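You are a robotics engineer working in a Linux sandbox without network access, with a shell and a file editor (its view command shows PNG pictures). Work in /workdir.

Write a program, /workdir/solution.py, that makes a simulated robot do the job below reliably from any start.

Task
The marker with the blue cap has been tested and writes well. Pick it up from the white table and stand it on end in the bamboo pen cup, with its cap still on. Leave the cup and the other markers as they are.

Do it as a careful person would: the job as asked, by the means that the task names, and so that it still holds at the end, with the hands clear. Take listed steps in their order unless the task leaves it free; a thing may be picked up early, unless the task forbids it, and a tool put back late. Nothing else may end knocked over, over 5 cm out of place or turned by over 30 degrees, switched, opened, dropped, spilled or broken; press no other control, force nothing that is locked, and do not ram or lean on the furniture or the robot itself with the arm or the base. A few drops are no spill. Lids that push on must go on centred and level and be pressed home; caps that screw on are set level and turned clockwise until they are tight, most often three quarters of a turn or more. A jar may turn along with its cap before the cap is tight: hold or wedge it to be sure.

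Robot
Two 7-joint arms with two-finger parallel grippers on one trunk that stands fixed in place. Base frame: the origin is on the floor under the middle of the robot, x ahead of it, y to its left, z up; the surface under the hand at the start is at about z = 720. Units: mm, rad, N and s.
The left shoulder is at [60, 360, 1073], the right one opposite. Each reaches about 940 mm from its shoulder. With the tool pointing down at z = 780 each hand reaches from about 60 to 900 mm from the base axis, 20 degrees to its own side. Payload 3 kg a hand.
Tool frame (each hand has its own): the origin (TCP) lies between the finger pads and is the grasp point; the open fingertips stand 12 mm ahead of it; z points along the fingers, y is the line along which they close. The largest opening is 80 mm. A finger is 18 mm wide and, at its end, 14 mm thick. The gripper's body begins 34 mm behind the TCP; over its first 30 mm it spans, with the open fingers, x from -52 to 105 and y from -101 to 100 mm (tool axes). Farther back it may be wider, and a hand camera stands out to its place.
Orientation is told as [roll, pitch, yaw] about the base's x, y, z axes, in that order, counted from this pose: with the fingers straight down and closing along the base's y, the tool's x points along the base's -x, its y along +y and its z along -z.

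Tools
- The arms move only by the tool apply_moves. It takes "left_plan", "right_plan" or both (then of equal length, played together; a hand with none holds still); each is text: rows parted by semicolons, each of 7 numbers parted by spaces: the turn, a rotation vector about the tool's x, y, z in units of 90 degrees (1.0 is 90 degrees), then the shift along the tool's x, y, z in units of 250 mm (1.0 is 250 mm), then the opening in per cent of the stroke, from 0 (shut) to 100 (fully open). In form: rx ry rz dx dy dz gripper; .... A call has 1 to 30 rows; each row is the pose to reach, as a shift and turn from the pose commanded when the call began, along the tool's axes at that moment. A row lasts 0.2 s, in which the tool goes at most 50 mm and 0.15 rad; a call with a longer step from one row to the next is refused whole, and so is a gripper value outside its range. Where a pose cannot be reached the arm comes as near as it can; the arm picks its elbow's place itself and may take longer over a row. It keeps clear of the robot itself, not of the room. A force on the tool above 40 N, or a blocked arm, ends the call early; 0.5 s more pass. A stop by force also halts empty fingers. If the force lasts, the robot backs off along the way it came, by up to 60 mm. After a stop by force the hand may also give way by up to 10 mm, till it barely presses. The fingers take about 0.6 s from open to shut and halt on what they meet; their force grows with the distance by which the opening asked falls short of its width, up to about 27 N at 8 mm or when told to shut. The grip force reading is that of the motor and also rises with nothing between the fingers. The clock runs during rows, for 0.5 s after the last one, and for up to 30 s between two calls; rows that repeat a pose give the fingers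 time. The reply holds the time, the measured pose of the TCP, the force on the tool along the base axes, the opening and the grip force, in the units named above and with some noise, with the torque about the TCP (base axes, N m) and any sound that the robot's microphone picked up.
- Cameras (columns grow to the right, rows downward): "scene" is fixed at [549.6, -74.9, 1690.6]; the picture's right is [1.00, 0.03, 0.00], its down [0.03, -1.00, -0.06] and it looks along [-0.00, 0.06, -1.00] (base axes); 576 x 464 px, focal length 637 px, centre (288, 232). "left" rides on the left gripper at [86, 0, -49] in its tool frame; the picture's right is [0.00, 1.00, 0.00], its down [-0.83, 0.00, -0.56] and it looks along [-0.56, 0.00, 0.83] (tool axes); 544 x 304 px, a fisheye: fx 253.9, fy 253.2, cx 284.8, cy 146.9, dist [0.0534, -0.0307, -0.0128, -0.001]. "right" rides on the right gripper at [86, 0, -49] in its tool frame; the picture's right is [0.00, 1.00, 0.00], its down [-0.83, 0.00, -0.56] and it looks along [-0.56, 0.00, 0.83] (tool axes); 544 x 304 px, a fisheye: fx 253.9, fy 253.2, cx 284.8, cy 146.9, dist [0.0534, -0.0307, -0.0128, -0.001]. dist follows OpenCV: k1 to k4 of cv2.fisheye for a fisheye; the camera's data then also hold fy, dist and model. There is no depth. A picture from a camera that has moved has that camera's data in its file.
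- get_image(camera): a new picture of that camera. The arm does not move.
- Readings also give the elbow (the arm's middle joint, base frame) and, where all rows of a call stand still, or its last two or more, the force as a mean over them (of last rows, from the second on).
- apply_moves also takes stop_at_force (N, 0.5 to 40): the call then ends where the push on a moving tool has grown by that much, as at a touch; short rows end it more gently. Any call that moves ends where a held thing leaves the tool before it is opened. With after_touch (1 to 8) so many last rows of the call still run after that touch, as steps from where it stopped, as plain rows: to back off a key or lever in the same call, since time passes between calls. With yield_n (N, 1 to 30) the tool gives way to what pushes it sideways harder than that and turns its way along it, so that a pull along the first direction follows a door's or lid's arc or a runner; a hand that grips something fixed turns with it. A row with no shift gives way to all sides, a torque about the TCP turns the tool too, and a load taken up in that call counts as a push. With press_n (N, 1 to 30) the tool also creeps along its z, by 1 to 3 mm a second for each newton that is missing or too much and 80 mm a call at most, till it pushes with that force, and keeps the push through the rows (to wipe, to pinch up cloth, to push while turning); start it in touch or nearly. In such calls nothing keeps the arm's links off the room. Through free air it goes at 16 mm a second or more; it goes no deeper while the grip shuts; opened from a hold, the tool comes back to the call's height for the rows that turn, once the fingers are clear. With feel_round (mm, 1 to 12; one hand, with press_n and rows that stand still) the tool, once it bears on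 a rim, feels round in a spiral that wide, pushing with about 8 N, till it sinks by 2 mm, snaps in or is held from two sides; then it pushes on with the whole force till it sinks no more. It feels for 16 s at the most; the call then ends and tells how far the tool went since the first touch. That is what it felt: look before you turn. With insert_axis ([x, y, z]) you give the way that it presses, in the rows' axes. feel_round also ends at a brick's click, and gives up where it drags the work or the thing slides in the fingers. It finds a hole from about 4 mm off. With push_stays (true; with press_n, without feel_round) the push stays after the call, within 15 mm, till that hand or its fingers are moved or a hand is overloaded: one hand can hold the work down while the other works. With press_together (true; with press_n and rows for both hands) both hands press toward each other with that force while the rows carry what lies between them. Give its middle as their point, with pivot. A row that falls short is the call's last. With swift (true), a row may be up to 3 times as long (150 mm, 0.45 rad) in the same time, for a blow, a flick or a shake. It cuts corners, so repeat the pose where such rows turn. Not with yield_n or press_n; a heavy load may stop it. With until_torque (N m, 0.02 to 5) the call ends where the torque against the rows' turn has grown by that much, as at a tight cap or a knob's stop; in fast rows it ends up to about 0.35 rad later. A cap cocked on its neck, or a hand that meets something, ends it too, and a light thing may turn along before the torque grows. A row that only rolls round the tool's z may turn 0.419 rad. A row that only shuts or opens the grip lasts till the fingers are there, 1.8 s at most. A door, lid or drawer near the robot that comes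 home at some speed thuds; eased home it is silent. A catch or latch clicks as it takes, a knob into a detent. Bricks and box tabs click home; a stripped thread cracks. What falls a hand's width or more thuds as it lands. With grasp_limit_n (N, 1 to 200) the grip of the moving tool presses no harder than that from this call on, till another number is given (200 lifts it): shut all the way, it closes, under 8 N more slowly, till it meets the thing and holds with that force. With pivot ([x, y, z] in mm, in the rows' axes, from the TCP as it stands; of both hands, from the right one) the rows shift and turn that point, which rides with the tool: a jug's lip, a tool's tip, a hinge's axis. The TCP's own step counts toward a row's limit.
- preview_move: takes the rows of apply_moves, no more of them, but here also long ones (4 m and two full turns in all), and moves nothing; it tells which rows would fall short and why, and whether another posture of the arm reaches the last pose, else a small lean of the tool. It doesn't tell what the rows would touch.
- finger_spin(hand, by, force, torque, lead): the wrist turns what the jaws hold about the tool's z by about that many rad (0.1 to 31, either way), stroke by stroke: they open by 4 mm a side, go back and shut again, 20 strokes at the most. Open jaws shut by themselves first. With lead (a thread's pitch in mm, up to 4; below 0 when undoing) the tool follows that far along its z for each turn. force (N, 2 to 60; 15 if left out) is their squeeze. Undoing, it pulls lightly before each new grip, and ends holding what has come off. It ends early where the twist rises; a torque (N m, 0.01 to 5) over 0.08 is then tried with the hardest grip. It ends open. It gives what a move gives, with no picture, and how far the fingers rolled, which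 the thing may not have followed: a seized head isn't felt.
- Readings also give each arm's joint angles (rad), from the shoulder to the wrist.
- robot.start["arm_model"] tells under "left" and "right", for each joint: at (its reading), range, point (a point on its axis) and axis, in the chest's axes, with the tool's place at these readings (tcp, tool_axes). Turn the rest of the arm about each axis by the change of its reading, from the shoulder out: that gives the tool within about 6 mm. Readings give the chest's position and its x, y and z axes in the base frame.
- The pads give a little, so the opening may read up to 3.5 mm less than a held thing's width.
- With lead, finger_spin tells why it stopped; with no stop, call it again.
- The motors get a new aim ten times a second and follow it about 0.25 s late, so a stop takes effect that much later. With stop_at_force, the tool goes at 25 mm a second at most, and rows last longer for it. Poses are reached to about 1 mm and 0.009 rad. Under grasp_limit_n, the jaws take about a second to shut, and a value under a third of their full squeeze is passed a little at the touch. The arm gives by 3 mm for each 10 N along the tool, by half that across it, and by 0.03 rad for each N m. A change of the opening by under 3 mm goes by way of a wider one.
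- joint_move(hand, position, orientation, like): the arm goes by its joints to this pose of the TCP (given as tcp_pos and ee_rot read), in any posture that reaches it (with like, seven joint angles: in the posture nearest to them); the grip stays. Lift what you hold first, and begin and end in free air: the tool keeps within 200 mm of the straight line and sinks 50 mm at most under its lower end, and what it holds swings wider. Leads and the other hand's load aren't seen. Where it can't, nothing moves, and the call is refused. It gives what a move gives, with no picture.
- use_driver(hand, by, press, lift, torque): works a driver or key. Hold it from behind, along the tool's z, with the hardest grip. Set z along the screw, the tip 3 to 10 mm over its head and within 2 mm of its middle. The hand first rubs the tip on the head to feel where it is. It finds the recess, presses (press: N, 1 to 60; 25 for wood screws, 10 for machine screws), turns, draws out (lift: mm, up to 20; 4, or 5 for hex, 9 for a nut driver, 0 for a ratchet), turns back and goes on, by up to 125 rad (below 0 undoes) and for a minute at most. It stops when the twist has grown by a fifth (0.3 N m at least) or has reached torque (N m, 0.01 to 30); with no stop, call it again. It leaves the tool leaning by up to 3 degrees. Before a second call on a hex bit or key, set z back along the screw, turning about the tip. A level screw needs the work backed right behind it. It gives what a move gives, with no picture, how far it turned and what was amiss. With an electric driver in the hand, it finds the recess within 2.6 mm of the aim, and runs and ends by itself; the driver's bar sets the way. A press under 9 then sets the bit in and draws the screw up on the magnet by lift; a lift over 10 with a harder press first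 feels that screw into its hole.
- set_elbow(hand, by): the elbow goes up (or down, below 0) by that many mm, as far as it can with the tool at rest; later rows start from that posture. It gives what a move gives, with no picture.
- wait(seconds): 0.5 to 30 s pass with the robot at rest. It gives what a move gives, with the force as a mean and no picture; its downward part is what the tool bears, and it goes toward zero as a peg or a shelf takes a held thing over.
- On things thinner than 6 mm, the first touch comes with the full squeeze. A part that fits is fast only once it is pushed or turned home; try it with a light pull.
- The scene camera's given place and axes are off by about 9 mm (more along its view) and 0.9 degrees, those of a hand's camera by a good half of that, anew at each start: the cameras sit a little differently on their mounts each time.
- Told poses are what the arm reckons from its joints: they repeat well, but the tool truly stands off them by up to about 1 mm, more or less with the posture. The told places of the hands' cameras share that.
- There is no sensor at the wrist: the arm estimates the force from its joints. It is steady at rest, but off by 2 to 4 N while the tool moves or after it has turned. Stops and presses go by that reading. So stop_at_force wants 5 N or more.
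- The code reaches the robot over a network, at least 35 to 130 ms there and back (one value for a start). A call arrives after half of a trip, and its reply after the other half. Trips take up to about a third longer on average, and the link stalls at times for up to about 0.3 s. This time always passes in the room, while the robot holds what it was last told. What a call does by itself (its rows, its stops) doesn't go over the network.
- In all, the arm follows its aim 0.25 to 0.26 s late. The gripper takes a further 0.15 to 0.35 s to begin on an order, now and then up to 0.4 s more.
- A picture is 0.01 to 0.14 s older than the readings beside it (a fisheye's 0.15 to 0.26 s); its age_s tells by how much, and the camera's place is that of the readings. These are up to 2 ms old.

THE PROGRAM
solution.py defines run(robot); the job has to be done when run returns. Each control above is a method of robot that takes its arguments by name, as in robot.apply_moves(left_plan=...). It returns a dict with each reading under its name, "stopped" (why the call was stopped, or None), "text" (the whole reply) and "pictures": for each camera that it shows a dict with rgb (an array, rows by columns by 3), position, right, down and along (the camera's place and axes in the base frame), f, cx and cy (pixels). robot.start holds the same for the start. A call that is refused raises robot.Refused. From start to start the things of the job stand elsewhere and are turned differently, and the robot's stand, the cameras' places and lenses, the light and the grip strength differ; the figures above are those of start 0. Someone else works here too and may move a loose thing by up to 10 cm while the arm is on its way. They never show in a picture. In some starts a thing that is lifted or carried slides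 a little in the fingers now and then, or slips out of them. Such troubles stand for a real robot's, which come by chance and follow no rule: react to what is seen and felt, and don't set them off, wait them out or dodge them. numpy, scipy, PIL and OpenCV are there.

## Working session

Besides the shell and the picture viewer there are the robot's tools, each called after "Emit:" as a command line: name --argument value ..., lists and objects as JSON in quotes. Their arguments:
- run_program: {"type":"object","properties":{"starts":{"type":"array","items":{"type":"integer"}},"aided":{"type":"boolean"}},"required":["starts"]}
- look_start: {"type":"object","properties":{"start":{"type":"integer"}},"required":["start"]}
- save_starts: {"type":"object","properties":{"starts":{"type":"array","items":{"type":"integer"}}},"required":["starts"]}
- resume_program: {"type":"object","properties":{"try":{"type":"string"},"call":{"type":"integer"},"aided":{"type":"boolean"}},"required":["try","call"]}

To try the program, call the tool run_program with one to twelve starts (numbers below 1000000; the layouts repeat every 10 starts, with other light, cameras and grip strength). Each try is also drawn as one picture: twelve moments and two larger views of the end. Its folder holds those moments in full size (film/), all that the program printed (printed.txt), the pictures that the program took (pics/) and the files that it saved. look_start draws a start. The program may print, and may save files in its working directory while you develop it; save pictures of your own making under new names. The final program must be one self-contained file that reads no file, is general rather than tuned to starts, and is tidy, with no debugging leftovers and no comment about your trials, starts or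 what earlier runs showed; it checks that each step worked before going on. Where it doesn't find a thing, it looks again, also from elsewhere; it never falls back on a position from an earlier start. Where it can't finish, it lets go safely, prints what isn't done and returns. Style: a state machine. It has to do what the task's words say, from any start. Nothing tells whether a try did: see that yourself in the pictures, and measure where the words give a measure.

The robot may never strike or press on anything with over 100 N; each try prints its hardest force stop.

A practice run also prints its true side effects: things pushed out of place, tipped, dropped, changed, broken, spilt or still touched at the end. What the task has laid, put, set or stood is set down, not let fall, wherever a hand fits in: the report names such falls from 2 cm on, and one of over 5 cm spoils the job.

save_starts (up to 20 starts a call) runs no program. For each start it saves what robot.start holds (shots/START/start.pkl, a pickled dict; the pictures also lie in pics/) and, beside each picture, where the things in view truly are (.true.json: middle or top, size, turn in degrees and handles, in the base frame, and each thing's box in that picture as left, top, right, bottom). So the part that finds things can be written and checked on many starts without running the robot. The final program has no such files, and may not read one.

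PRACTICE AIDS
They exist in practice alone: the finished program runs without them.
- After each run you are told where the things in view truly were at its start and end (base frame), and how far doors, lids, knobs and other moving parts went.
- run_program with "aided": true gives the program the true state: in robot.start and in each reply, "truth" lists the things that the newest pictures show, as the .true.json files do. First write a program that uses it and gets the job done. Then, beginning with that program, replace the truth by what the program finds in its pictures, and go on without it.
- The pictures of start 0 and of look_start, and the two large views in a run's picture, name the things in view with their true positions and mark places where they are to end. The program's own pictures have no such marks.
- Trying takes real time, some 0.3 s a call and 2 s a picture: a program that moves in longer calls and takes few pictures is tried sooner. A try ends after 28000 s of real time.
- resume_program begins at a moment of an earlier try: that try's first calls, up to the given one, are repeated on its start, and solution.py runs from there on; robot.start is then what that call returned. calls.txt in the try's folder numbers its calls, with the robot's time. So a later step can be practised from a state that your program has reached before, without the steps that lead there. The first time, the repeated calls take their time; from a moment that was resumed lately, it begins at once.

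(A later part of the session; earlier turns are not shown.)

```bash
cd /workdir && ls && ls runs && cat dev/build.sh && cat dev/p1_head.py dev/p2_see.py
```

```text
__pycache__
dev
pics
runs
shots
solution.py
start0
002_start5
003_start5
004_start1
004_start4
004_start5
005_start4
006_start0
006_start10
006_start11
006_start12
006_start13
006_start2
006_start3
006_start4
006_start6
006_start7
006_start8
006_start9
007_start21
007_start24
007_start25
#!/bin/bash
# build.sh [final | extra files...]
cd /workdir; cat dev/p1_head.py dev/p2_see.py dev/p3_move.py dev/p4_job.py > dev/clean.py
if [ "$1" = final ]; then cp dev/clean.py solution.py; else cat dev/clean.py dev/wrap.py "$@" > solution.py; fi
python3 -m py_compile solution.py && wc -l solution.py
"""Stand the blue-capped marker on end in the bamboo pen cup.

One hand takes the lying marker near an end with a leaning grip, swings it
upright and lowers it into the cup until it feels the bottom. The other hand
watches from the side. Units are mm, rad and N, in the base frame.
"""
from collections import Counter, namedtuple
from itertools import product

import cv2
import numpy as np
from scipy.spatial.transform import Rotation

UP = np.array([0.0, 0.0, 1.0])
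FINGERS_DOWN = np.diag([-1.0, 1.0, -1.0])

# Sizes of the things.
TABLE_Z = 720.0
MARKER_LENGTH, MARKER_RADIUS = 138.0, 8.5
CAP_LENGTH, PLUG_LENGTH = 34.0, 4.0
CAP_TO_PLUG = MARKER_LENGTH - (CAP_LENGTH + PLUG_LENGTH) / 2
CUP_RADIUS, CUP_HEIGHT, CUP_BOTTOM = 36.5, 107.0, 9.0
LYING_Z = TABLE_Z + MARKER_RADIUS
RIM_Z = TABLE_Z + CUP_HEIGHT

# The grip, and the stations on the way.
GRIP_FROM_END = 19.0
OPEN_TO_GRASP, OPEN_TO_RELEASE, SHUT = 46.0, 30.0, 0.0
STROKE = 80.0
HIGH_LOOK, LOW_LOOK = 140.0, 60.0          # over the grasp
HOVER_Z = RIM_Z + 30                       # of the marker's lower end
CARRY_Z = HOVER_Z + MARKER_LENGTH - GRIP_FROM_END
TOUCH_FORCE = 6.0

Pose = namedtuple("Pose", "at axes")
Marker = namedtuple("Marker", "cap bearing spread")    # cap's middle, way to the tail
Cup = namedtuple("Cup", "foot weight")                 # weight: inverse covariance
Wall = namedtuple("Wall", "normal distance")
Grip = namedtuple("Grip", "by_cap lean")
Hold = namedtuple("Hold", "root slant length")         # the held marker, in tool axes


def heading(angle):
    """The level unit vector(s) at this bearing."""
    return np.stack([np.cos(angle), np.sin(angle), np.zeros_like(angle)], -1)


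def bearing_of(vector):
    return np.arctan2(vector[..., 1], vector[..., 0])


def wrapped(angle):
    return (angle + np.pi) % (2 * np.pi) - np.pi


def level_distance(a, b):
    return np.linalg.norm((a - b)[..., :2], axis=-1)


# ---------------------------------------------------------------- seeing

class View:
    """One picture: its camera's geometry and its white-balanced colour maps."""

    def __init__(self, picture):
        self.origin = np.array(picture["position"], float)
        self.axes = np.array([picture[k] for k in ("right", "down", "along")], float)
        self.focal = np.array([picture["f"], picture.get("fy", picture["f"])], float)
        self.centre = np.array([picture["cx"], picture["cy"]], float)
        self.lens = None
        if picture.get("model") == "fisheye":
            self.lens = [*picture["dist"][::-1], 1.0]

        rgb = cv2.GaussianBlur(np.float32(picture["rgb"]), (0, 0), 0.8)
        grey = rgb.mean(2)
        rgb /= np.maximum(np.median(rgb[grey >= np.median(grey)], axis=0), 1)
        red, green, blue = np.log(rgb + 0.06).transpose(2, 0, 1)
        self.light = (red + green + blue) / 3
        self.blue = blue - np.maximum(red, green)
        self.warm, self.yellow = red - green, green - blue

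    def project(self, points):
        local = (points - self.origin) @ self.axes.T
        if self.lens is None:
            scale = 1 / np.maximum(local[..., 2], 1e-3)
        else:
            off_axis = np.hypot(local[..., 0], local[..., 1]) + 1e-9
            angle = np.minimum(np.arctan2(off_axis, local[..., 2]), 1.4)
            scale = angle * np.polyval(self.lens, angle ** 2) / off_axis
        return local[..., :2] * scale[..., None] * self.focal + self.centre

    def on_level(self, pixel, z):
        """Where the ray through a pixel meets the height z; None if it doesn't."""
        flat = (pixel - self.centre) / self.focal
        local = np.append(flat, 1.0)
        if self.lens is not None:
            radius = angle = np.linalg.norm(flat) + 1e-9
            for _ in range(6):
                angle = min(radius / np.polyval(self.lens, angle ** 2), 1.4)
            local = np.append(flat / radius * np.sin(angle), np.cos(angle))
        ray = local @ self.axes
        if ray[2] > -0.05 or z >= self.origin[2]:
            return None
        return self.origin + ray * (z - self.origin[2]) / ray[2]

    def shows(self, points):
        pixels = self.project(points)
        inside = ((pixels > 1) & (pixels < np.array(self.blue.shape[::-1]) - 2)).all(-1)
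        if self.lens is not None:
            inside &= np.linalg.norm((pixels - self.centre) / self.focal, axis=-1) < 1.05
        return inside

    def sample(self, image, points):
        """The values of one of the maps at points in space; 0 outside the picture."""
        pixels = np.float32(np.clip(self.project(points), -1e4, 1e4))
        pixels = pixels.reshape(-1, points.shape[-2], 2)
        return cv2.remap(image, pixels, None, cv2.INTER_LINEAR).reshape(points.shape[:-1])

    def range_to(self, point):
        return np.linalg.norm(point - self.origin)

    def pixel_size(self, point):
        return self.range_to(point) / self.focal[0]

    def spread(self, point):
        """How far the camera's mounting may misplace a point, across the view."""
        shift, turn = (5.0, 0.009) if self.lens is None else (3.0, 0.005)
        return np.hypot(shift, turn * self.range_to(point))

    def patches(self, mask, z):
        """(place at height z, area in mm^2, pixel) of each patch over the workspace."""
        _, _, stats, middles = cv2.connectedComponentsWithStats(np.uint8(mask))
        for pixels, middle in zip(stats[1:, cv2.CC_STAT_AREA], middles[1:]):
            place = self.on_level(middle, z) if pixels >= 15 else None
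            if place is not None and 200 < place[0] < 1150 and abs(place[1]) < 750:
                yield place, pixels * self.pixel_size(place) ** 2, middle


def lying_grid(origin, bearings, along, across):
    """Points [bearing, along, across] on level strips that start at origin."""
    bearings = np.reshape(bearings, (-1, 1, 1))
    return (origin + heading(bearings) * np.reshape(along, (-1, 1, 1))
            + heading(bearings + np.pi / 2) * np.reshape(across, (-1, 1)))


def find_marker(view):
    """The lying marker: an oblong blue cap in line with a pale barrel and a blue plug."""
    bearings = np.radians(np.arange(0, 360, 1.5))
    lengths = CAP_TO_PLUG + np.arange(-9.0, 9.1, 1.5)
    middle = [-4.0, 0.0, 4.0]
    best, best_score = None, 0.0
    for cap, area, _ in view.patches(view.blue > 0.27, LYING_Z):
        steepness = (view.origin[2] - LYING_Z) / view.range_to(cap)
        if not 250 < area < 1100 or steepness < 0.4:
            continue
        beside = MARKER_RADIUS / steepness + 2 * view.pixel_size(cap) + 2

        def look(image, along, across):
            return view.sample(image, lying_grid(cap, bearings, along, across))

        inside = look(view.blue, [-12, -6, 0, 6, 12], middle).mean((1, 2))
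        around = look(view.blue, [-8, 0, 8], [-beside, beside]).mean((1, 2))
        oblong = (inside - 2 * around) / inside.max()
        barrel = np.arange(30.0, 100.0, 5)
        pale = np.median(look(view.light, barrel, middle), axis=(1, 2)) > -1.0
        plain = np.abs(np.median(look(view.blue, barrel, middle), axis=(1, 2))) < 0.08
        plug = look(view.blue, lengths, middle).mean(2) - np.maximum.reduce([
            look(view.blue, lengths, [-beside - 3, beside + 3]).max(2),
            look(view.blue, lengths + 12, middle).mean(2),
            look(view.blue, lengths - 7, middle).mean(2) / 2])
        score = plug * (oblong * (oblong > 0.75) * pale * plain)[:, None]
        score *= view.shows(lying_grid(cap, bearings, lengths + 3, [0]))[..., 0]
        if score.max() <= max(best_score, 0.05):
            continue
        best_score = score.max()
        i, j = np.unravel_index(score.argmax(), score.shape)
        patch = lying_grid(cap, bearings[i], lengths[j] + np.arange(-4.0, 4.1),
                           np.arange(-beside, beside))[0]
        weights = view.sample(view.blue, patch)
        weights = np.maximum(weights - weights.max() / 2, 0)
        tail = np.tensordot(weights, patch, 2) / weights.sum()
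        best = Marker(cap, bearing_of(tail - cap), view.spread(cap) / steepness)
    return best


def cup_outline(view, feet, margin):
    """Points [place, n] round the silhouettes of cups at feet, grown by margin."""
    radius, low, high = CUP_RADIUS + margin, -margin, CUP_HEIGHT + margin
    facing = bearing_of(view.origin - feet)[:, None]
    half = np.arccos(np.minimum(CUP_RADIUS / level_distance(view.origin, feet), 1))[:, None]
    arc, side = np.linspace(-1, 1, 20), np.linspace(low, high, 14)[1:-1]
    top = half + (arc + 1) * (np.pi - half) if view.origin[2] > RIM_Z else -arc * half
    angles = facing + np.hstack([arc * half, half + 0 * side, top, -half + 0 * side])
    heights = np.concatenate([low + 0 * arc, side, high + 0 * arc, side[::-1]])
    return feet[:, None] + radius * heading(angles) + heights[:, None] * UP


def cup_match(view, bamboo, feet, margin):
    """The share of each outline's visible part that has bamboo inside and none outside."""
    outline = cup_outline(view, feet, 0.0)
    pixels = view.project(outline)
    pieces = np.linalg.norm(np.roll(pixels, 1, 1) - np.roll(pixels, -1, 1), axis=2)
    seen = pieces * view.shows(outline)
    contrast = sum(view.sample(bamboo, cup_outline(view, feet, -m))
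                   - view.sample(bamboo, cup_outline(view, feet, m))
                   for m in (margin, 2 * margin)) / 2
    return (contrast * seen).sum(1) / np.maximum(seen.sum(1), 0.35 * pieces.sum(1))


def find_cup(view, near=None):
    """The standing cup, by fitting its silhouette to the bamboo-coloured patches."""
    hue_fits = (view.warm > 0.3 * view.yellow) & (view.warm < view.yellow)
    seeds = cv2.morphologyEx(np.uint8(hue_fits & (view.yellow > 0.17)),
                             cv2.MORPH_OPEN, np.ones((3, 3), np.uint8))
    bamboo = np.clip(view.yellow / 0.16 - 0.4, 0, 1) * np.clip((0.8 - view.yellow) / 0.2, 0, 1)
    steps = np.mgrid[-4:5, -4:5, 0:1].reshape(3, -1).T
    best, best_match = None, 0.45
    for place, area, pixel in view.patches(seeds, TABLE_Z + CUP_HEIGHT * 0.7):
        if area < 500:
            continue
        places = [view.on_level(pixel, z) for z in np.linspace(TABLE_Z + 20, RIM_Z, 9)]
        feet = np.array([[*p[:2], TABLE_Z] for p in places if p is not None])
        fine = max(1.5, 1.3 * view.pixel_size(place))
        for step, margin in ((10, 7), (6, 5), (2.5, fine), (0.8, fine)):
            feet = feet[cup_match(view, bamboo, feet, margin).argmax()] + step * steps
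        match = cup_match(view, bamboo, feet, fine)
        foot = feet[match.argmax()]
        if foot[0] < 330 or (near is not None and level_distance(foot, near) > 160):
            continue
        rind = cup_outline(view, foot[None], -5.0)
        rind = rind[view.shows(rind) & (view.sample(bamboo, rind) > 0.5)]
        if match.max() > best_match and len(rind) and view.sample(np.float32(hue_fits), rind).mean() > 0.5:
            best, best_match = foot, match.max()
    if best is None:
        return None
    middle = best + UP * CUP_HEIGHT / 2
    along = heading(bearing_of(best - view.origin))[:2]
    steepness = max((view.origin[2] - middle[2]) / view.range_to(middle), 0.3)
    weight = np.eye(2) - (1 - steepness ** 2) * np.outer(along, along)
    return Cup(best, weight / view.spread(middle) ** 2)


def merged(cups):
    """One cup from several sightings; those far from the surest one are left out."""
    cups = [cup for cup in cups if cup is not None]
    if not cups:
        return None
    surest = max(cups, key=lambda cup: np.trace(cup.weight))
    cups = [cup for cup in cups if level_distance(cup.foot, surest.foot) < 40]
    weight = sum(cup.weight for cup in cups)
    middle = np.linalg.solve(weight, sum(cup.weight @ cup.foot[:2] for cup in cups))
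    return Cup(np.append(middle, TABLE_Z), weight)


def find_wall(view, cup):
    """The table's far edge, where the wall begins: a long dark line beyond the cup."""
    bearings = np.radians(np.arange(-20, 20.1, 1.0))
    beyond = np.arange(CUP_RADIUS - 20, 480, 3.0)
    grid = lying_grid(cup.foot, bearings, beyond, np.arange(-400.0, 401, 16))
    light, seen = view.sample(view.light, grid), view.shows(grid)
    seen = seen[:, :-10] & seen[:, 10:]
    dip = np.minimum(light[:, :-10], light[:, 10:]) - light[:, 5:-5]
    share = ((dip > 0.03) & seen).sum(2) / np.maximum(seen.sum(2), 25)
    depth = (np.clip(dip, 0, 0.3) * seen).sum(2) * (share > 0.6)
    if not depth.any():
        return None
    i, j = np.unravel_index(depth.argmax(), depth.shape)
    normal = heading(bearings[i])
    return Wall(normal, normal @ cup.foot + beyond[j + 5])


def find_tip(view, backdrop, pose, hold):
    """How the held marker sits, from the blue at its free end, seen from the side."""
    slants = np.radians(np.arange(-45, 100, 0.75))[:, None, None, None]
    lengths = hold.length + np.arange(-20.0, 25.0)
    x_axis, _, z_axis = pose.axes.T
    along = np.sin(slants) * x_axis + np.cos(slants) * z_axis
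    across = np.cos(slants) * x_axis - np.sin(slants) * z_axis
    fresh = view.blue - np.maximum(cv2.dilate(backdrop.blue, np.ones((3, 3))) - 0.05, 0)
    fresh = np.maximum(fresh, 0) * np.clip(view.light + 2.0, 0, 1)

    def look(further, aside):
        return view.sample(fresh, pose.at + pose.axes @ hold.root
                           + along * (lengths + further)[:, None, None]
                           + across * np.reshape(aside, (-1, 1))).mean(2)

    middle = np.arange(-6.0, 7, 2)
    around = [look(0, middle + 20), look(0, middle - 20)]
    around += [look(further, middle) for further in (7, 10, 13, 16, 22)]
    contrast = look(0, middle) - np.maximum.reduce(around)
    expected = 1 + np.exp(-((slants[..., 0, 0] - hold.slant) / 0.25) ** 2)
    i, j = np.unravel_index((contrast * expected).argmax(), contrast.shape)
    if contrast[i, j] < 0.025:
        return None
    return Hold(hold.root, slants[i].item(), lengths[j] + PLUG_LENGTH / 2)


def shows_marker_in(view, cup):
    """Whether a blue end of the marker stands out above the cup's mouth."""
    spots = np.mgrid[-40:41:4, -40:41:4, 10:41:3].reshape(3, -1).T
    spots = spots[np.hypot(spots[:, 0], spots[:, 1]) <= 40]
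    return view.sample(view.blue, cup.foot + UP * CUP_HEIGHT + spots).max() > 0.15


def shows_cap_at(view, point):
    spots = np.mgrid[-6:7:3, -6:7:3, -6:7:3].reshape(3, -1).T
    return (view.sample(view.blue, point + spots) > 0.15).mean() > 0.4
```

```bash
cd /workdir && cat dev/p3_move.py dev/p4_job.py dev/wrap.py
```

```text
# ---------------------------------------------------------------- poses and ways

def turn(vector):
    return Rotation.from_rotvec(vector).as_matrix()


def leaning(bearing, lean, camera_on_top=False):
    """Tool axes with the fingers raised by lean from straight down toward a bearing."""
    axes = Rotation.from_euler("ZY", [bearing, -lean]).as_matrix() @ FINGERS_DOWN
    return axes @ turn(UP * np.pi) if camera_on_top else axes


def shifted(pose, offset):
    return Pose(pose.at + offset, pose.axes)


def at_height(pose, z):
    return shifted(pose, UP * (z - pose.at[2]))


def steps_between(start, goal, step, angle=0.13):
    rotation = Rotation.from_matrix(goal.axes @ start.axes.T).as_rotvec()
    shift = goal.at - start.at
    count = int(np.ceil(max(np.linalg.norm(shift) / step, np.linalg.norm(rotation) / angle, 1)))
    return [Pose(start.at + shift * k / count, turn(rotation * k / count) @ start.axes)
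            for k in range(1, count + 1)]


def routes(start, goal):
    """Ways from pose to pose: the wrist may roll round either way, the shorter first."""
    def tilt_and_yaw(axes):
        hinge = np.cross(-UP, axes[:, 2])
        tilt = hinge / (np.linalg.norm(hinge) + 1e-12) * np.arccos(np.clip(-axes[2, 2], -1, 1))
        return tilt, bearing_of((turn(-tilt) @ axes @ FINGERS_DOWN)[:, 0])

    (tilt, yaw), (last_tilt, last_yaw) = tilt_and_yaw(start.axes), tilt_and_yaw(goal.axes)
    short = wrapped(last_yaw - yaw)
    rolls = [short] if abs(short) < 0.8 else [short, short - np.sign(short) * 2 * np.pi]
    shares = np.linspace(0, 1, 9)[1:]
    for delay in (1, 2, 0.5):
        for roll in rolls:
            yield [Pose(start.at + (goal.at - start.at) * share,
                        turn(tilt + (last_tilt - tilt) * share ** delay)
                        @ turn(UP * (yaw + roll * share)) @ FINGERS_DOWN) for share in shares]


def grasp_pose(marker, grip):
    """Fingers across one end of the lying marker, pointing along it, just over the table."""
    end, bearing = marker.cap - heading(marker.bearing) * CAP_LENGTH / 2, marker.bearing
    if not grip.by_cap:
        end, bearing = end + heading(bearing) * MARKER_LENGTH, bearing + np.pi
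    fingertip_drop = 12 * np.cos(grip.lean) + 9 * np.sin(grip.lean)
    pose = Pose(end + heading(bearing) * GRIP_FROM_END, leaning(bearing, grip.lean, True))
    return at_height(pose, TABLE_Z + fingertip_drop + 1.5)


def fresh_hold(grasp, grip):
    return Hold(grasp.axes.T @ UP * (LYING_Z - grasp.at[2]), np.pi / 2 - grip.lean,
                MARKER_LENGTH - GRIP_FROM_END)


def tip_in_tool(hold):
    return hold.root + hold.length * np.array([np.sin(hold.slant), 0, np.cos(hold.slant)])


Stations = namedtuple("Stations", "stage gate hover mouth bottom away")


def stations(cup, hold, facing, side):
    """The poses by which the upright marker goes into the cup, and the hand's way out."""
    axes = leaning(facing, hold.slant)
    hover = Pose(cup.foot + UP * (HOVER_Z - TABLE_Z) - axes @ tip_in_tool(hold), axes)
    back, aside = -heading(facing), heading(facing + side * np.pi / 2)
    bottom = shifted(hover, UP * (TABLE_Z + CUP_BOTTOM - HOVER_Z))
    return Stations(
        stage=Pose(hover.at + 130 * back + 65 * aside, leaning(facing, hold.slant - 0.2)),
        gate=shifted(hover, 80 * back), hover=hover,
        mouth=shifted(hover, UP * (RIM_Z - 30 - HOVER_Z)), bottom=bottom,
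        away=shifted(bottom, -130 * axes[:, 2]))


def box_points(xs, ys, zs):
    ticks = [np.linspace(low, high, 2 + int((high - low) / 22)) for low, high in (xs, ys, zs)]
    return np.stack(np.meshgrid(*ticks), -1).reshape(-1, 3)


HAND_SHAPE = np.vstack([
    box_points((-9, 9), (-37, 37), (-34, 12)),          # fingers
    box_points((-30, 30), (-101, 101), (-100, -34)),    # body
    box_points((-52, 105), (-20, 20), (-90, -34)),      # camera and its counterpart
    box_points((-55, 55), (-55, 55), (-250, -100))])    # wrist


def is_clear(poses, cup, wall):
    """Whether the hand keeps off the cup and the wall at all these poses."""
    points = np.vstack([pose.at + HAND_SHAPE @ pose.axes.T for pose in poses])
    at_cup = (level_distance(points, cup.foot) < CUP_RADIUS + 10) & (points[:, 2] < RIM_Z + 3)
    return not at_cup.any() and (points @ wall.normal).max() < wall.distance - 12


class Arm:
    """One arm; side is 1 for the left and -1 for the right."""

    def __init__(self, robot, readings, name, side):
        self.robot, self.readings, self.name, self.side = robot, readings, name, side
        self.home_joints = list(self.read("joint angles"))
        self.asked_opening = STROKE

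    def read(self, quantity):
        return self.readings[f"{self.name}_{quantity}"]

    @property
    def pose(self):
        axes = Rotation.from_euler("xyz", self.read("ee_rot")).as_matrix() @ FINGERS_DOWN
        return Pose(np.array(self.read("tcp_pos"), float), axes)

    def plan_for(self, poses):
        start, rows = self.pose, []
        for pose in poses:
            rotation = Rotation.from_matrix(start.axes.T @ pose.axes).as_rotvec() / (np.pi / 2)
            shift = start.axes.T @ (pose.at - start.at) / 250
            numbers = [*rotation, *shift, 100 * self.asked_opening / STROKE]
            rows.append(" ".join(f"{number:.5f}" for number in numbers))
        return {f"{self.name}_plan": ";".join(rows)}

    def reaches(self, poses):
        try:
            return "every row is in reach" in self.robot.preview_move(**self.plan_for(poses))["text"]
        except self.robot.Refused:
            return False

    def go(self, poses, step=40.0, **options):
        """Move through the poses; False if the arm was stopped or fell short."""
        rows = [self.pose]
        for pose in poses:
            rows += steps_between(rows[-1], pose, step)
        for first in range(1, len(rows), 30):
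            part = rows[first:first + 30]
            self.readings.update(self.robot.apply_moves(**self.plan_for(part), **options))
            if self.readings["stopped"] or np.linalg.norm(self.pose.at - part[-1].at) > 6:
                return False
        return True

    def swing_to(self, pose, like):
        """Go to a pose by the joints, in the posture nearest to like."""
        angles = Rotation.from_matrix(pose.axes @ FINGERS_DOWN).as_euler("xyz")
        try:
            self.readings.update(self.robot.joint_move(
                hand=self.name, position=pose.at.tolist(), orientation=angles.tolist(), like=like))
        except self.robot.Refused:
            return False
        return np.linalg.norm(self.pose.at - pose.at) < 10

    def feel_toward(self, goal, step):
        """Creep to the goal; True if a touch ends it. A touch must repeat to count."""
        for _ in range(4):
            before = self.pose.at
            if self.go([goal], step, stop_at_force=TOUCH_FORCE):
                return False
            if np.linalg.norm(self.pose.at - before) < 3 or np.linalg.norm(self.pose.at - goal.at) < 14:
                break
        return bool(self.readings["stopped"])

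    def set_fingers(self, opening):
        self.asked_opening = opening
        self.go([self.pose] * 2)

    def holds_marker(self):
        return self.asked_opening == SHUT and 10 < self.read("opening") < 21


# ---------------------------------------------------------------- the job

class Job:
    """The state machine. Each state is a method that returns the next state, or None."""

    GRIPS = [Grip(by_cap, np.radians(lean)) for lean in (33, 20) for by_cap in (True, False)]
    FACINGS = np.radians([25, 35, 15, 45, 0, -15, 60])      # across the body
    PARKING = (440.0, 330.0)
    LOOKOUTS = [(420.0, 60.0), (640.0, 120.0), (600.0, 480.0), (300.0, 200.0)]
    VISITS = {"park": 9, "plan": 16, "approach": 24, "carry": 12, "stage": 16, "align": 40}

    def __init__(self, robot):
        self.robot = robot
        self.readings = dict(robot.start)
        self.arms = [Arm(robot, self.readings, "left", 1), Arm(robot, self.readings, "right", -1)]
        self.worker = self.watcher = None
        self.marker = self.cup = self.wall = None
        self.grip = self.hold = self.facing = None
        self.picked_at = self.picked_posture = None
        self.backdrop = self.watched_foot = None
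        self.failed_grips = []
        self.trouble = "the marker is not in the cup"

    def run(self):
        visits = Counter()
        state = self.park
        while state is not None:
            name = state.__name__
            visits[name] += 1
            if visits[name] > self.VISITS.get(name, 40):
                state = self.give_up
            try:
                state = state()
            except self.robot.Refused as refusal:
                state = None if name == "give_up" else self.setback(f"refused: {refusal}")

    # -- helpers

    def look(self, camera):
        return View(self.robot.get_image(camera=camera)["pictures"][camera])

    def setback(self, trouble):
        """Note what went wrong, and start again with an empty hand."""
        self.trouble = trouble
        print("Setback:", trouble)
        if self.worker is not None and self.worker.asked_opening == SHUT and self.still_held():
            return self.lay_down
        return self.park

    def still_held(self):
        self.readings.update(self.robot.wait(seconds=0.5))
        return self.worker.holds_marker()

    def take_note(self, views):
        """Update the cup, the wall and the lying marker from these pictures."""
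        cup = merged(find_cup(view) for view in views)
        self.cup = cup or self.cup
        if self.cup is not None and self.wall is None:
            walls = [wall for wall in (find_wall(view, self.cup) for view in views) if wall]
            self.wall = min(walls, key=lambda w: w.distance - w.normal @ self.cup.foot, default=None)
        markers = [marker for marker in map(find_marker, views) if marker is not None]
        self.marker = min(markers, key=lambda marker: marker.spread, default=self.marker)

    def is_clear(self, poses):
        """Where no wall was seen, nothing beyond the cup is taken to be free."""
        wall = self.wall or Wall(heading(0.0), 0.0)
        free = wall.normal @ self.cup.foot + CUP_RADIUS + 18
        return is_clear(poses, self.cup, Wall(wall.normal, max(wall.distance, free)))

    def way(self, arm, before, goal, after):
        """A route from the last of before (or from here) to goal that also allows after."""
        if self.is_clear([goal, *after]):
            for route in routes(before[-1] if before else arm.pose, goal):
                if self.is_clear(route) and arm.reaches([*before, *route, *after]):
                    return route
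        return None

    def way_to_cup(self, arm, before, hold):
        """(facing, route) for taking the held marker all the way into the cup."""
        for facing in -arm.side * self.FACINGS:
            stage, *onward = stations(self.cup, hold, facing, arm.side)
            route = self.way(arm, before, stage, onward)
            if route:
                return facing, route
        return None

    def stations(self):
        return stations(self.cup, self.hold, self.facing, self.worker.side)

    def send_home(self, arm, place=PARKING):
        """Draw the hand back, then take it fingers down to a place high over the table."""
        goal = Pose(np.array([place[0], arm.side * place[1], TABLE_Z + 360]), FINGERS_DOWN)
        pose = arm.pose
        if pose.at[2] < CARRY_Z + 40:
            back = shifted(pose, -60 * pose.axes[:, 2])
            ways = [[back, at_height(back, max(z, back.at[2]))] for z in (CARRY_Z + 50, CARRY_Z - 50)]
            arm.go(next(filter(arm.reaches, ways), [back]))
        arm.asked_opening = STROKE
        turned = np.abs(np.subtract(arm.read("joint angles"), arm.home_joints))[[2, 4, 6]].max() > 1.2
        if not (turned and arm.swing_to(goal, arm.home_joints)):
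            arm.go(next(filter(arm.reaches, routes(arm.pose, goal)), [arm.pose]))

    def post_watcher(self):
        """Bring the free hand's camera level with the cup, to see it from the side."""
        arm = self.watcher
        for bearing, distance, lean in ((65, 215, 40), (55, 240, 35), (45, 270, 30), (65, 330, 30)):
            bearing = -arm.side * np.radians(bearing)
            place = self.cup.foot - heading(bearing) * distance + [-25, 0, 215]
            route = self.way(arm, [], Pose(place, leaning(bearing, np.radians(lean))), [])
            if route and arm.go(route):
                return True
        return False

    def cup_drift(self, view):
        """How far the cup has moved since the watcher first saw it; None if it is hidden."""
        cup = find_cup(view, self.watched_foot)
        return None if cup is None else level_distance(cup.foot, self.watched_foot)

    # -- states

    def park(self):
        """Open the hands and take them up and to the sides, where they hide nothing."""
        if self.worker is not None:
            self.worker.set_fingers(max(OPEN_TO_RELEASE, self.worker.asked_opening))
        for arm in sorted(self.arms, key=lambda arm: arm is self.worker):
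            self.send_home(arm)
        return self.survey

    def survey(self):
        """Find the marker and the cup, if need be from other places as well."""
        self.marker = self.cup = None
        views = [self.look(camera) for camera in ("scene", "left", "right")]
        self.take_note(views)
        if self.marker is None and self.cup is not None:
            if sum(shows_marker_in(view, self.cup) for view in views) == len(views):
                return self.finish
        for place, arm in product(self.LOOKOUTS, self.arms):
            if self.marker is not None and self.cup is not None:
                break
            self.send_home(arm, place)
            self.take_note([self.look(arm.name)])
            self.send_home(arm)
        if self.marker is None or self.cup is None:
            self.trouble = f"the {'cup' if self.marker else 'blue marker'} was not found"
            return self.give_up
        return self.plan

    def plan(self):
        """Choose the hand and the grip with which the whole job is in reach, and set off."""
        middle = self.marker.cap[1] + self.cup.foot[1]
        arms = sorted(self.arms, key=lambda arm: -arm.side * middle)
        failed = [grip for grip, cap in self.failed_grips if level_distance(cap, self.marker.cap) < 25]
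        for grip, arm in product(sorted(self.GRIPS, key=failed.count), arms):
            grasp = grasp_pose(self.marker, grip)
            pick = [grasp, at_height(grasp, CARRY_Z)]
            route = self.way(arm, [], shifted(grasp, UP * HIGH_LOOK), pick)
            if route and self.way_to_cup(arm, route + pick, fresh_hold(grasp, grip)):
                self.grip, self.worker = grip, arm
                self.watcher = next(other for other in self.arms if other is not arm)
                arm.asked_opening = OPEN_TO_GRASP
                return self.approach if arm.go(route) else self.setback("the way to the marker is blocked")
        self.trouble = "no way was found from the marker to the cup"
        return self.give_up

    def approach(self):
        """Close in on the marker, looking before each step."""
        arm = self.worker
        marker = find_marker(self.look(arm.name))
        if marker is None:
            return self.setback("the marker is not where it was seen")
        self.marker = marker
        grasp = grasp_pose(marker, self.grip)
        offset = level_distance(grasp.at, arm.pose.at)
        twist = Rotation.from_matrix(grasp.axes @ arm.pose.axes.T).magnitude()
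        if offset < 6 and twist < 0.08 and arm.pose.at[2] < grasp.at[2] + LOW_LOOK + 10:
            return self.grasp
        way = [at_height(grasp, arm.pose.at[2]), shifted(grasp, UP * LOW_LOOK)]
        if offset > 40 or twist > 0.3 or not (self.is_clear([*way, grasp]) and arm.reaches([*way, grasp])):
            return self.setback("the marker has been moved")
        if not arm.go(way[:1]) or arm.feel_toward(way[1], 5.0):
            self.failed_grips.append((self.grip, marker.cap))
            return self.setback("something is in the hand's way")
        return self.approach

    def grasp(self):
        """Feel for the table, shut the fingers, and make sure that they have the marker."""
        arm = self.worker
        grasp = grasp_pose(self.marker, self.grip)
        self.failed_grips.append((self.grip, self.marker.cap))
        if not arm.feel_toward(shifted(grasp, UP * 5), 5.0):
            arm.feel_toward(shifted(grasp, -UP * 8), 1.5)
        if arm.pose.at[2] > grasp.at[2] + 4:
            arm.go([shifted(arm.pose, UP * LOW_LOOK)])
            return self.setback("the hand came down on something")
        arm.go([shifted(arm.pose, UP * 1.5)])
        self.hold = fresh_hold(grasp, self.grip)
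        self.picked_at = arm.pose
        arm.set_fingers(SHUT)
        root = arm.pose.at + arm.pose.axes @ self.hold.root
        if not arm.holds_marker() or (self.grip.by_cap and not shows_cap_at(self.look(arm.name), root)):
            arm.set_fingers(OPEN_TO_GRASP)
            arm.go([shifted(arm.pose, UP * LOW_LOOK)])
            return self.setback("the fingers missed the marker")
        self.failed_grips.pop()
        return self.lift

    def lift(self):
        arm = self.worker
        lifted = arm.go([at_height(arm.pose, CARRY_Z)], 25.0)
        self.picked_posture = list(arm.read("joint angles"))
        if not (lifted and arm.holds_marker()):
            return self.setback("the marker did not come up in the fingers")
        return self.carry

    def carry(self):
        """Swing the marker upright and bring it before the cup, above the rim."""
        arm = self.worker
        views = [self.look(camera) for camera in ("scene", self.watcher.name)]
        self.cup = merged(find_cup(view, self.cup.foot) for view in views) or self.cup
        way = self.way_to_cup(arm, [], self.hold)
        if way is None:
            return self.setback("the cup is out of this hand's reach")
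        self.facing, route = way
        if not (arm.go(route) and arm.holds_marker()):
            return self.setback("the marker did not arrive at the cup")
        return self.stage

    def stage(self):
        """Measure the cup with both hands' cameras, then go on to the gate."""
        arm, expected = self.worker, self.cup.foot
        self.cup = find_cup(self.look(arm.name), expected) or self.cup
        if not self.post_watcher():
            return self.setback("the other hand cannot get a view of the cup")
        own = find_cup(self.look(arm.name), expected)
        self.backdrop = self.look(self.watcher.name)
        watched = find_cup(self.backdrop, expected)
        if watched is None:
            return self.setback("the cup is not where it was seen")
        self.cup, self.watched_foot = merged([own, watched]), watched.foot
        _, gate, *onward = self.stations()
        if level_distance(self.cup.foot, expected) > 35 or not arm.reaches([gate, *onward]):
            return self.follow_cup
        if not (arm.go([gate]) and arm.holds_marker()):
            return self.setback("the marker did not arrive at the cup")
        return self.align

    def follow_cup(self):
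        """The cup has been moved: make room, and carry the marker to its new place."""
        print("The cup has been moved.")
        self.send_home(self.watcher)
        return self.carry

    def align(self):
        """Bring the marker's lower end over the middle of the cup, as the watcher sees them."""
        arm = self.worker
        view = self.look(self.watcher.name)
        if not self.still_held():
            return self.setback("the marker slipped out of the fingers")
        drift = self.cup_drift(view)
        if drift is None or drift > 6:
            return self.follow_cup
        seen = find_tip(view, self.backdrop, arm.pose, self.hold)
        if seen is not None:
            if abs(seen.slant - self.hold.slant) > 0.1:
                self.hold = seen
            else:
                root = self.hold.root + tip_in_tool(seen) - tip_in_tool(self.hold)
                self.hold = self.hold._replace(root=root)
        _, _, hover, mouth, bottom, away = self.stations()
        if np.linalg.norm(hover.at - arm.pose.at) < 5 and np.abs(hover.axes - arm.pose.axes).max() < 0.05:
            return self.insert
        onward = [hover, mouth, bottom, away]
        if not (self.is_clear([hover, mouth, shifted(bottom, UP * 15)]) and arm.reaches(onward)):
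            return self.setback("the marker has shifted too far in the fingers")
        if not (arm.go([hover], 20.0) and arm.holds_marker()):
            return self.setback("the marker did not arrive over the cup")
        return self.align

    def insert(self):
        """Lower the marker until it feels the cup's bottom, with a look on the way."""
        arm = self.worker
        _, _, hover, mouth, bottom, _ = self.stations()
        snagged = arm.feel_toward(mouth, 5.0)
        drift = self.cup_drift(self.look(self.watcher.name))
        if not snagged and drift is not None and drift < 10 and arm.holds_marker():
            lowest = at_height(bottom, max(bottom.at[2] - 20, RIM_Z + 4))
            if not arm.feel_toward(shifted(bottom, UP * 20), 5.0):
                arm.feel_toward(lowest, 2.0)
            if arm.pose.at[2] < bottom.at[2] + 22:
                return self.release
        if not self.still_held():
            return self.setback("the marker slipped out of the fingers")
        print("The marker did not go in freely.")
        arm.go([at_height(arm.pose, hover.at[2])], 15.0)
        return self.align

    def release(self):
        arm = self.worker
        arm.set_fingers(OPEN_TO_RELEASE)
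        arm.go([shifted(arm.pose, -40 * arm.pose.axes[:, 2])], 8.0)
        arm.go([shifted(arm.pose, -90 * arm.pose.axes[:, 2])], 20.0)
        return self.verify

    def verify(self):
        """Both hands' cameras must show the cup upright with the marker standing out of it."""
        for arm in self.arms:
            view = self.look(arm.name)
            cup = find_cup(view, self.cup.foot)
            if cup is None or not shows_marker_in(view, cup):
                return self.setback("the marker is not seen standing in the cup")
        return self.finish

    def lay_down(self):
        """Put the marker back where it was taken from, to take it afresh."""
        arm = self.worker
        self.send_home(self.watcher)
        above = at_height(self.picked_at, CARRY_Z)
        route = self.way(arm, [], above, [self.picked_at])
        if not (route and arm.go(route)):
            arm.swing_to(above, self.picked_posture)
        down = at_height(arm.pose, self.picked_at.at[2])
        arm.go([shifted(down, UP * 130)])
        arm.feel_toward(down, 5.0)
        arm.set_fingers(OPEN_TO_GRASP)
        arm.go([shifted(arm.pose, UP * HIGH_LOOK)])
        return self.park

    def finish(self):
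        print("The blue marker stands in the pen cup.")

    def give_up(self):
        if self.worker is not None and self.worker.holds_marker():
            self.lay_down()
        print("Not done: the blue marker does not stand in the pen cup;", self.trouble)


def run(robot):
    Job(robot).run()


# ======== development wrapper (not part of the final program)
import pickle as _pk, sys as _sys
class _Rec:
    def __init__(s, robot, hook=None):
        s._r=robot; s.start=robot.start; s.Refused=robot.Refused; s.log=[]; s.state='init'; s.hook=hook; s.job=None
        s.notes=open('notes.txt','w',buffering=1); s.last=robot.start
    def __getattr__(s, name):
        f=getattr(s._r,name)
        def call(**kw):
            try: r=f(**kw)
            except s.Refused as e:
                print('   ',name,'REFUSED',e,file=s.notes); raise
            if name=='get_image':
                c=kw['camera']; j=s.job
                s.log.append(dict(tag=s.state,cam=c,pic=r['pictures'][c],truth=r.get('truth'),read={k:v for k,v in s.last.items() if k not in('pictures','truth','arm_model')},
                                  work=j.worker and j.worker.name,hold=j.hold and tuple(j.hold)))
                print('    picture',c,len(s.log)-1,file=s.notes)
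            elif name=='preview_move':
                print('    preview',list(kw)[0],r['text'][:110],file=s.notes)
            else:
                s.last=r; h=kw.get('hand') or ([k[:-5] for k in kw if k.endswith('_plan')] or [s.job.worker.name])[0]
                tail=r['text'].split('chest axes')[-1].split('\n',1)[1:]
                print('   ',name,h,'t',r['time_s'],r[h+'_tcp_pos'],r[h+'_joint angles'],'F',r[h+'_ft_force'],'open',r[h+'_opening'],r[h+'_gripper_force'],(tail[0][:160].replace('\n',' | ') if tail else ''),file=s.notes)
            return r
        return call
def run(robot):
    rec=_Rec(robot); job=Job(rec); rec.job=job; np.set_printoptions(precision=2,suppress=True,linewidth=250); trail=[]
    import builtins
    globals()['print']=lambda *a,file=None,**k: (builtins.print(*a,file=rec.notes) if file else (builtins.print('>>',*a,file=rec.notes), builtins.print(*a)))
    for n in 'park survey plan approach grasp lift carry stage follow_cup align insert release verify lay_down finish give_up'.split()+EXTRA_STATES:
        def mk(n,f):
            def g():
                rec.state=n; trail.append(n)
                print(n.upper(),'| marker',job.marker and (job.marker.cap[:2],round(float(np.degrees(job.marker.bearing)),1)),'cup',job.cup and job.cup.foot[:2],'wall',job.wall and round(job.wall.distance),
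                      'grip',job.grip and (job.grip.by_cap,round(np.degrees(job.grip.lean))),'hold',job.hold and (job.hold.root,round(np.degrees(job.hold.slant),1),round(job.hold.length)),'facing',job.facing and round(np.degrees(job.facing)),file=rec.notes)
                inject(rec,job,n,trail)
                return f()
            g.__name__=n; return g
        setattr(job,n,mk(n,getattr(job,n)))
    try: job.run()
    finally:
        _pk.dump(rec.log,open('log.pkl','wb')); open('trail.txt','w').write(' '.join(trail))
EXTRA_STATES=[]
def inject(rec,job,n,trail): pass
```

```bash
cd /workdir && for r in runs/007_*; do echo $r; ls $r $r/film | head -40 | tr '\n' ' '; echo; cat $r/trail.txt; echo; done; cut -c1-260 runs/007_start24/notes.txt
```

```text
runs/007_start21
runs/007_start21: calls.txt film film.png log.pkl notes.txt pics printed.txt solution.py trail.txt  runs/007_start21/film: 00_0s.png 01_4s.png 02_12s.png 03_18s.png 04_23s.png 05_27s.png 06_27s.png 07_33s.png 08_38s.png 09_45s.png 10_52s.png 11_56s.png 
park survey plan approach approach grasp lift carry stage align align insert release verify finish
runs/007_start24
runs/007_start24: calls.txt film film.png log.pkl notes.txt pics printed.txt solution.py trail.txt  runs/007_start24/film: 00_0s.png 01_4s.png 02_12s.png 03_18s.png 04_23s.png 05_28s.png 06_34s.png 07_40s.png 08_47s.png 09_53s.png 10_59s.png 11_59s.png 
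park survey plan approach approach grasp lift carry stage align align insert release verify finish
runs/007_start25
runs/007_start25: calls.txt film film.png log.pkl notes.txt pics printed.txt solution.py trail.txt  runs/007_start25/film: 00_0s.png 01_5s.png 02_12s.png 03_18s.png 04_23s.png 05_28s.png 06_34s.png 07_40s.png 08_48s.png 09_55s.png 10_60s.png 11_60s.png 
park survey plan approach approach grasp lift carry stage align align insert release verify finish
PARK | marker None cup None wall None grip None hold None facing None
    preview left_plan every row is in reach
    apply_moves left t 2.2 [439.5, 329.8, 1079.3] [0.108, -0.525, -0.028, 2.569, -0.014, 1.094, 0.091] F [1.7, -0.7, 0.7] open 80.0 0.0 
    preview right_plan every row is in reach
    apply_moves right t 4.4 [440.0, -330.2, 1079.9] [0.056, -0.525, 0.019, 2.567, 0.012, 1.098, 0.068] F [0.5, 1.3, 0.9] open 80.0 0.1 
SURVEY | marker None cup None wall None grip None hold None facing None
    picture scene 0
    picture left 1
    picture right 2
PLAN | marker (array([479.65,  49.03]), 0.1) cup [ 823.99 -117.61] wall 963 grip None hold None facing None
    preview right_plan right hand would fall short: row 6, 7, 8, 9, 10 (row 6: joint 7 at its end (1 is at the shoulder); short by 15
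    preview right_plan right hand would fall short: row 8, 9, 10 (row 8: joint 7 at its end (1 is at the shoulder); short by 8.0 mm a
    preview right_plan right hand would fall short: row 6, 7, 8, 9, 10 (row 6: joint 7 at its end (1 is at the shoulder); short by 15
    preview right_plan right hand would fall short: row 8, 9, 10 (row 8: joint 7 at its end (1 is at the shoulder); short by 7.0 mm a
    preview right_plan right hand would fall short: row 6, 7, 8, 9, 10 (row 6: joint 7 at its end (1 is at the shoulder); short by 16
    preview right_plan right hand would fall short: row 8, 9, 10 (row 8: joint 7 at its end (1 is at the shoulder); short by 8.0 mm a
    preview left_plan every row is in reach
    preview left_plan every row is in reach
    apply_moves left t 12.0 [479.0, 66.5, 889.4] [0.445, 0.162, 0.119, 2.456, -1.407, 0.304, -1.061] F [-5.9, -1.8, -4.3] open 46.0 0.0 
    apply_moves left t 12.9 [480.5, 49.1, 876.4] [0.471, 0.222, 0.129, 2.405, -1.497, 0.339, -1.141] F [-5.2, -1.4, -3.5] open 46.0 0.1 
APPROACH | marker (array([479.65,  49.03]), 0.1) cup [ 823.99 -117.61] wall 963 grip (True, 33) hold None facing None
    picture left 3
    preview left_plan every row is in reach
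    apply_moves left t 13.8 [480.1, 49.2, 876.6] [0.469, 0.22, 0.127, 2.407, -1.522, 0.326, -1.122] F [-5.3, -1.6, -3.9] open 46.0 0.1 
    apply_moves left t 17.8 [480.0, 49.3, 796.5] [0.489, 0.44, 0.119, 2.3, -1.836, 0.367, -0.803] F [-0.1, -0.6, 0.9] open 46.0 0.1 
APPROACH | marker (array([477.17,  49.08]), -0.3) cup [ 823.99 -117.61] wall 963 grip (True, 33) hold None facing None
    picture left 4
GRASP | marker (array([477.63,  47.36]), 0.1) cup [ 823.99 -117.61] wall 963 grip (True, 33) hold None facing None
    apply_moves left t 20.9 [479.1, 48.1, 741.4] [0.489, 0.595, 0.131, 2.218, -1.977, 0.415, -0.646] F [-0.1, -0.2, -0.6] open 46.0 0.0 
    apply_moves left t 23.0 [479.7, 48.0, 735.2] [0.489, 0.614, 0.133, 2.208, -1.991, 0.419, -0.634] F [-1.1, -0.2, 0.4] open 46.0 0.0 stopped in row 7 (left hand): the force on the tool changed by as much as was asked; the commanded pose now lies on the row's
    apply_moves left t 23.7 [479.8, 47.8, 736.3] [0.489, 0.611, 0.133, 2.21, -1.988, 0.419, -0.637] F [-0.7, 0.0, 0.2] open 46.0 0.1 
    apply_moves left t 25.3 [479.8, 47.8, 736.4] [0.489, 0.611, 0.133, 2.21, -1.988, 0.419, -0.635] F [-0.9, -0.3, 0.3] open 15.8 39.4 
    picture left 5
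LIFT | marker (array([477.63,  47.36]), 0.1) cup [ 823.99 -117.61] wall 963 grip (True, 33) hold (array([-4.34, -0.  ,  6.68]), np.float64(57.0), 119) facing None
    apply_moves left t 27.9 [479.2, 47.5, 976.5] [0.45, -0.042, 0.187, 2.491, -1.011, 0.387, -1.604] F [-0.3, -0.3, -0.3] open 15.8 39.9 
CARRY | marker (array([477.63,  47.36]), 0.1) cup [ 823.99 -117.61] wall 963 grip (True, 33) hold (array([-4.34, -0.  ,  6.68]), np.float64(57.0), 119) facing None
    picture scene 6
    picture right 7
    preview left_plan every row is in reach
    apply_moves left t 33.5 [734.5, 3.1, 975.9] [0.415, 0.578, -0.009, 1.803, -0.682, -0.045, 0.658] F [2.7, 3.0, 2.0] open 15.8 40.7 
STAGE | marker (array([477.63,  47.36]), 0.1) cup [ 832.53 -112.73] wall 963 grip (True, 33) hold (array([-4.34, -0.  ,  6.68]), np.float64(57.0), 119) facing -25
    picture left 8
    preview right_plan every row is in reach
    apply_moves right t 37.4 [708.8, -314.9, 935.4] [0.077, 0.412, -0.126, 1.953, 1.08, 0.798, -1.967] F [1.0, 1.4, 1.1] open 80.0 0.1 
    picture left 9
    picture right 10
    preview left_plan every row is in reach
    apply_moves left t 39.6 [743.5, -75.8, 975.2] [0.901, 0.799, -0.522, 1.632, -0.546, -0.258, 0.883] F [2.4, 2.3, 2.4] open 15.8 40.0 
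ALIGN | marker (array([477.63,  47.36]), 0.1) cup [ 822.56 -114.36] wall 963 grip (True, 33) hold (array([-4.34, -0.  ,  6.68]), np.float64(57.0), 119) facing -25
    picture right 11
    wait left t 40.7 [743.3, -76.0, 975.2] [0.901, 0.799, -0.522, 1.632, -0.546, -0.258, 0.885] F [2.2, 2.6, 2.5] open 15.8 40.1 
    preview left_plan every row is in reach
    apply_moves left t 43.1 [815.8, -113.6, 975.4] [0.599, 1.009, -0.145, 1.148, -0.557, 0.002, 0.705] F [2.9, 4.3, 2.5] open 15.8 40.0 
ALIGN | marker (array([477.63,  47.36]), 0.1) cup [ 822.56 -114.36] wall 963 grip (True, 33) hold (array([-5.19, -0.  ,  4.3 ]), np.float64(57.0), 119) facing -25
    picture right 12
    wait left t 44.2 [816.0, -113.3, 975.4] [0.599, 1.009, -0.145, 1.148, -0.557, 0.002, 0.705] F [2.8, 4.1, 2.2] open 15.8 40.1 
INSERT | marker (array([477.63,  47.36]), 0.1) cup [ 822.56 -114.36] wall 963 grip (True, 33) hold (array([-3.5 , -0.  ,  3.52]), np.float64(57.0), 119) facing -25
    apply_moves left t 47.4 [818.1, -112.4, 914.4] [0.627, 1.143, -0.218, 1.068, -0.529, -0.058, 0.747] F [-0.3, -1.1, 0.4] open 15.8 40.0 
    picture right 13
    apply_moves left t 50.0 [818.8, -111.9, 867.0] [0.651, 1.267, -0.286, 0.979, -0.489, -0.087, 0.785] F [0.6, 0.0, -0.6] open 15.8 40.2 
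    apply_moves left t 53.1 [818.5, -112.6, 849.6] [0.651, 1.318, -0.297, 0.93, -0.473, -0.087, 0.787] F [-0.3, 0.5, 1.1] open 15.8 40.0 stopped in row 13 (left hand): the force on the tool changed by as much as was asked; the commanded pose now lies on the ro
    apply_moves left t 54.6 [818.2, -112.7, 849.5] [0.654, 1.319, -0.305, 0.932, -0.469, -0.094, 0.791] F [-0.2, -0.2, 2.2] open 15.8 40.2 stopped in row 4 (left hand): the force on the tool changed by as much as was asked; the commanded pose now lies on the r
RELEASE | marker (array([477.63,  47.36]), 0.1) cup [ 822.56 -114.36] wall 963 grip (True, 33) hold (array([-3.5 , -0.  ,  3.52]), np.float64(57.0), 119) facing -25
    apply_moves left t 55.9 [818.2, -111.7, 849.4] [0.656, 1.316, -0.309, 0.941, -0.469, -0.099, 0.794] F [0.2, 0.3, 0.6] open 29.8 0.1 
    apply_moves left t 57.7 [787.7, -98.2, 871.5] [0.799, 1.154, -0.473, 1.26, -0.443, -0.239, 0.878] F [0.0, -0.6, 0.6] open 29.8 0.1 
    apply_moves left t 59.2 [718.6, -65.7, 920.3] [1.049, 0.911, -0.672, 1.738, -0.379, -0.41, 0.867] F [0.0, 1.7, -0.4] open 29.8 0.1 
VERIFY | marker (array([477.63,  47.36]), 0.1) cup [ 822.56 -114.36] wall 963 grip (True, 33) hold (array([-3.5 , -0.  ,  3.52]), np.float64(57.0), 119) facing -25
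    picture left 14
    picture right 15
FINISH | marker (array([477.63,  47.36]), 0.1) cup [ 822.56 -114.36] wall 963 grip (True, 33) hold (array([-3.5 , -0.  ,  3.52]), np.float64(57.0), 119) facing -25
>> The blue marker stands in the pen cup.
```

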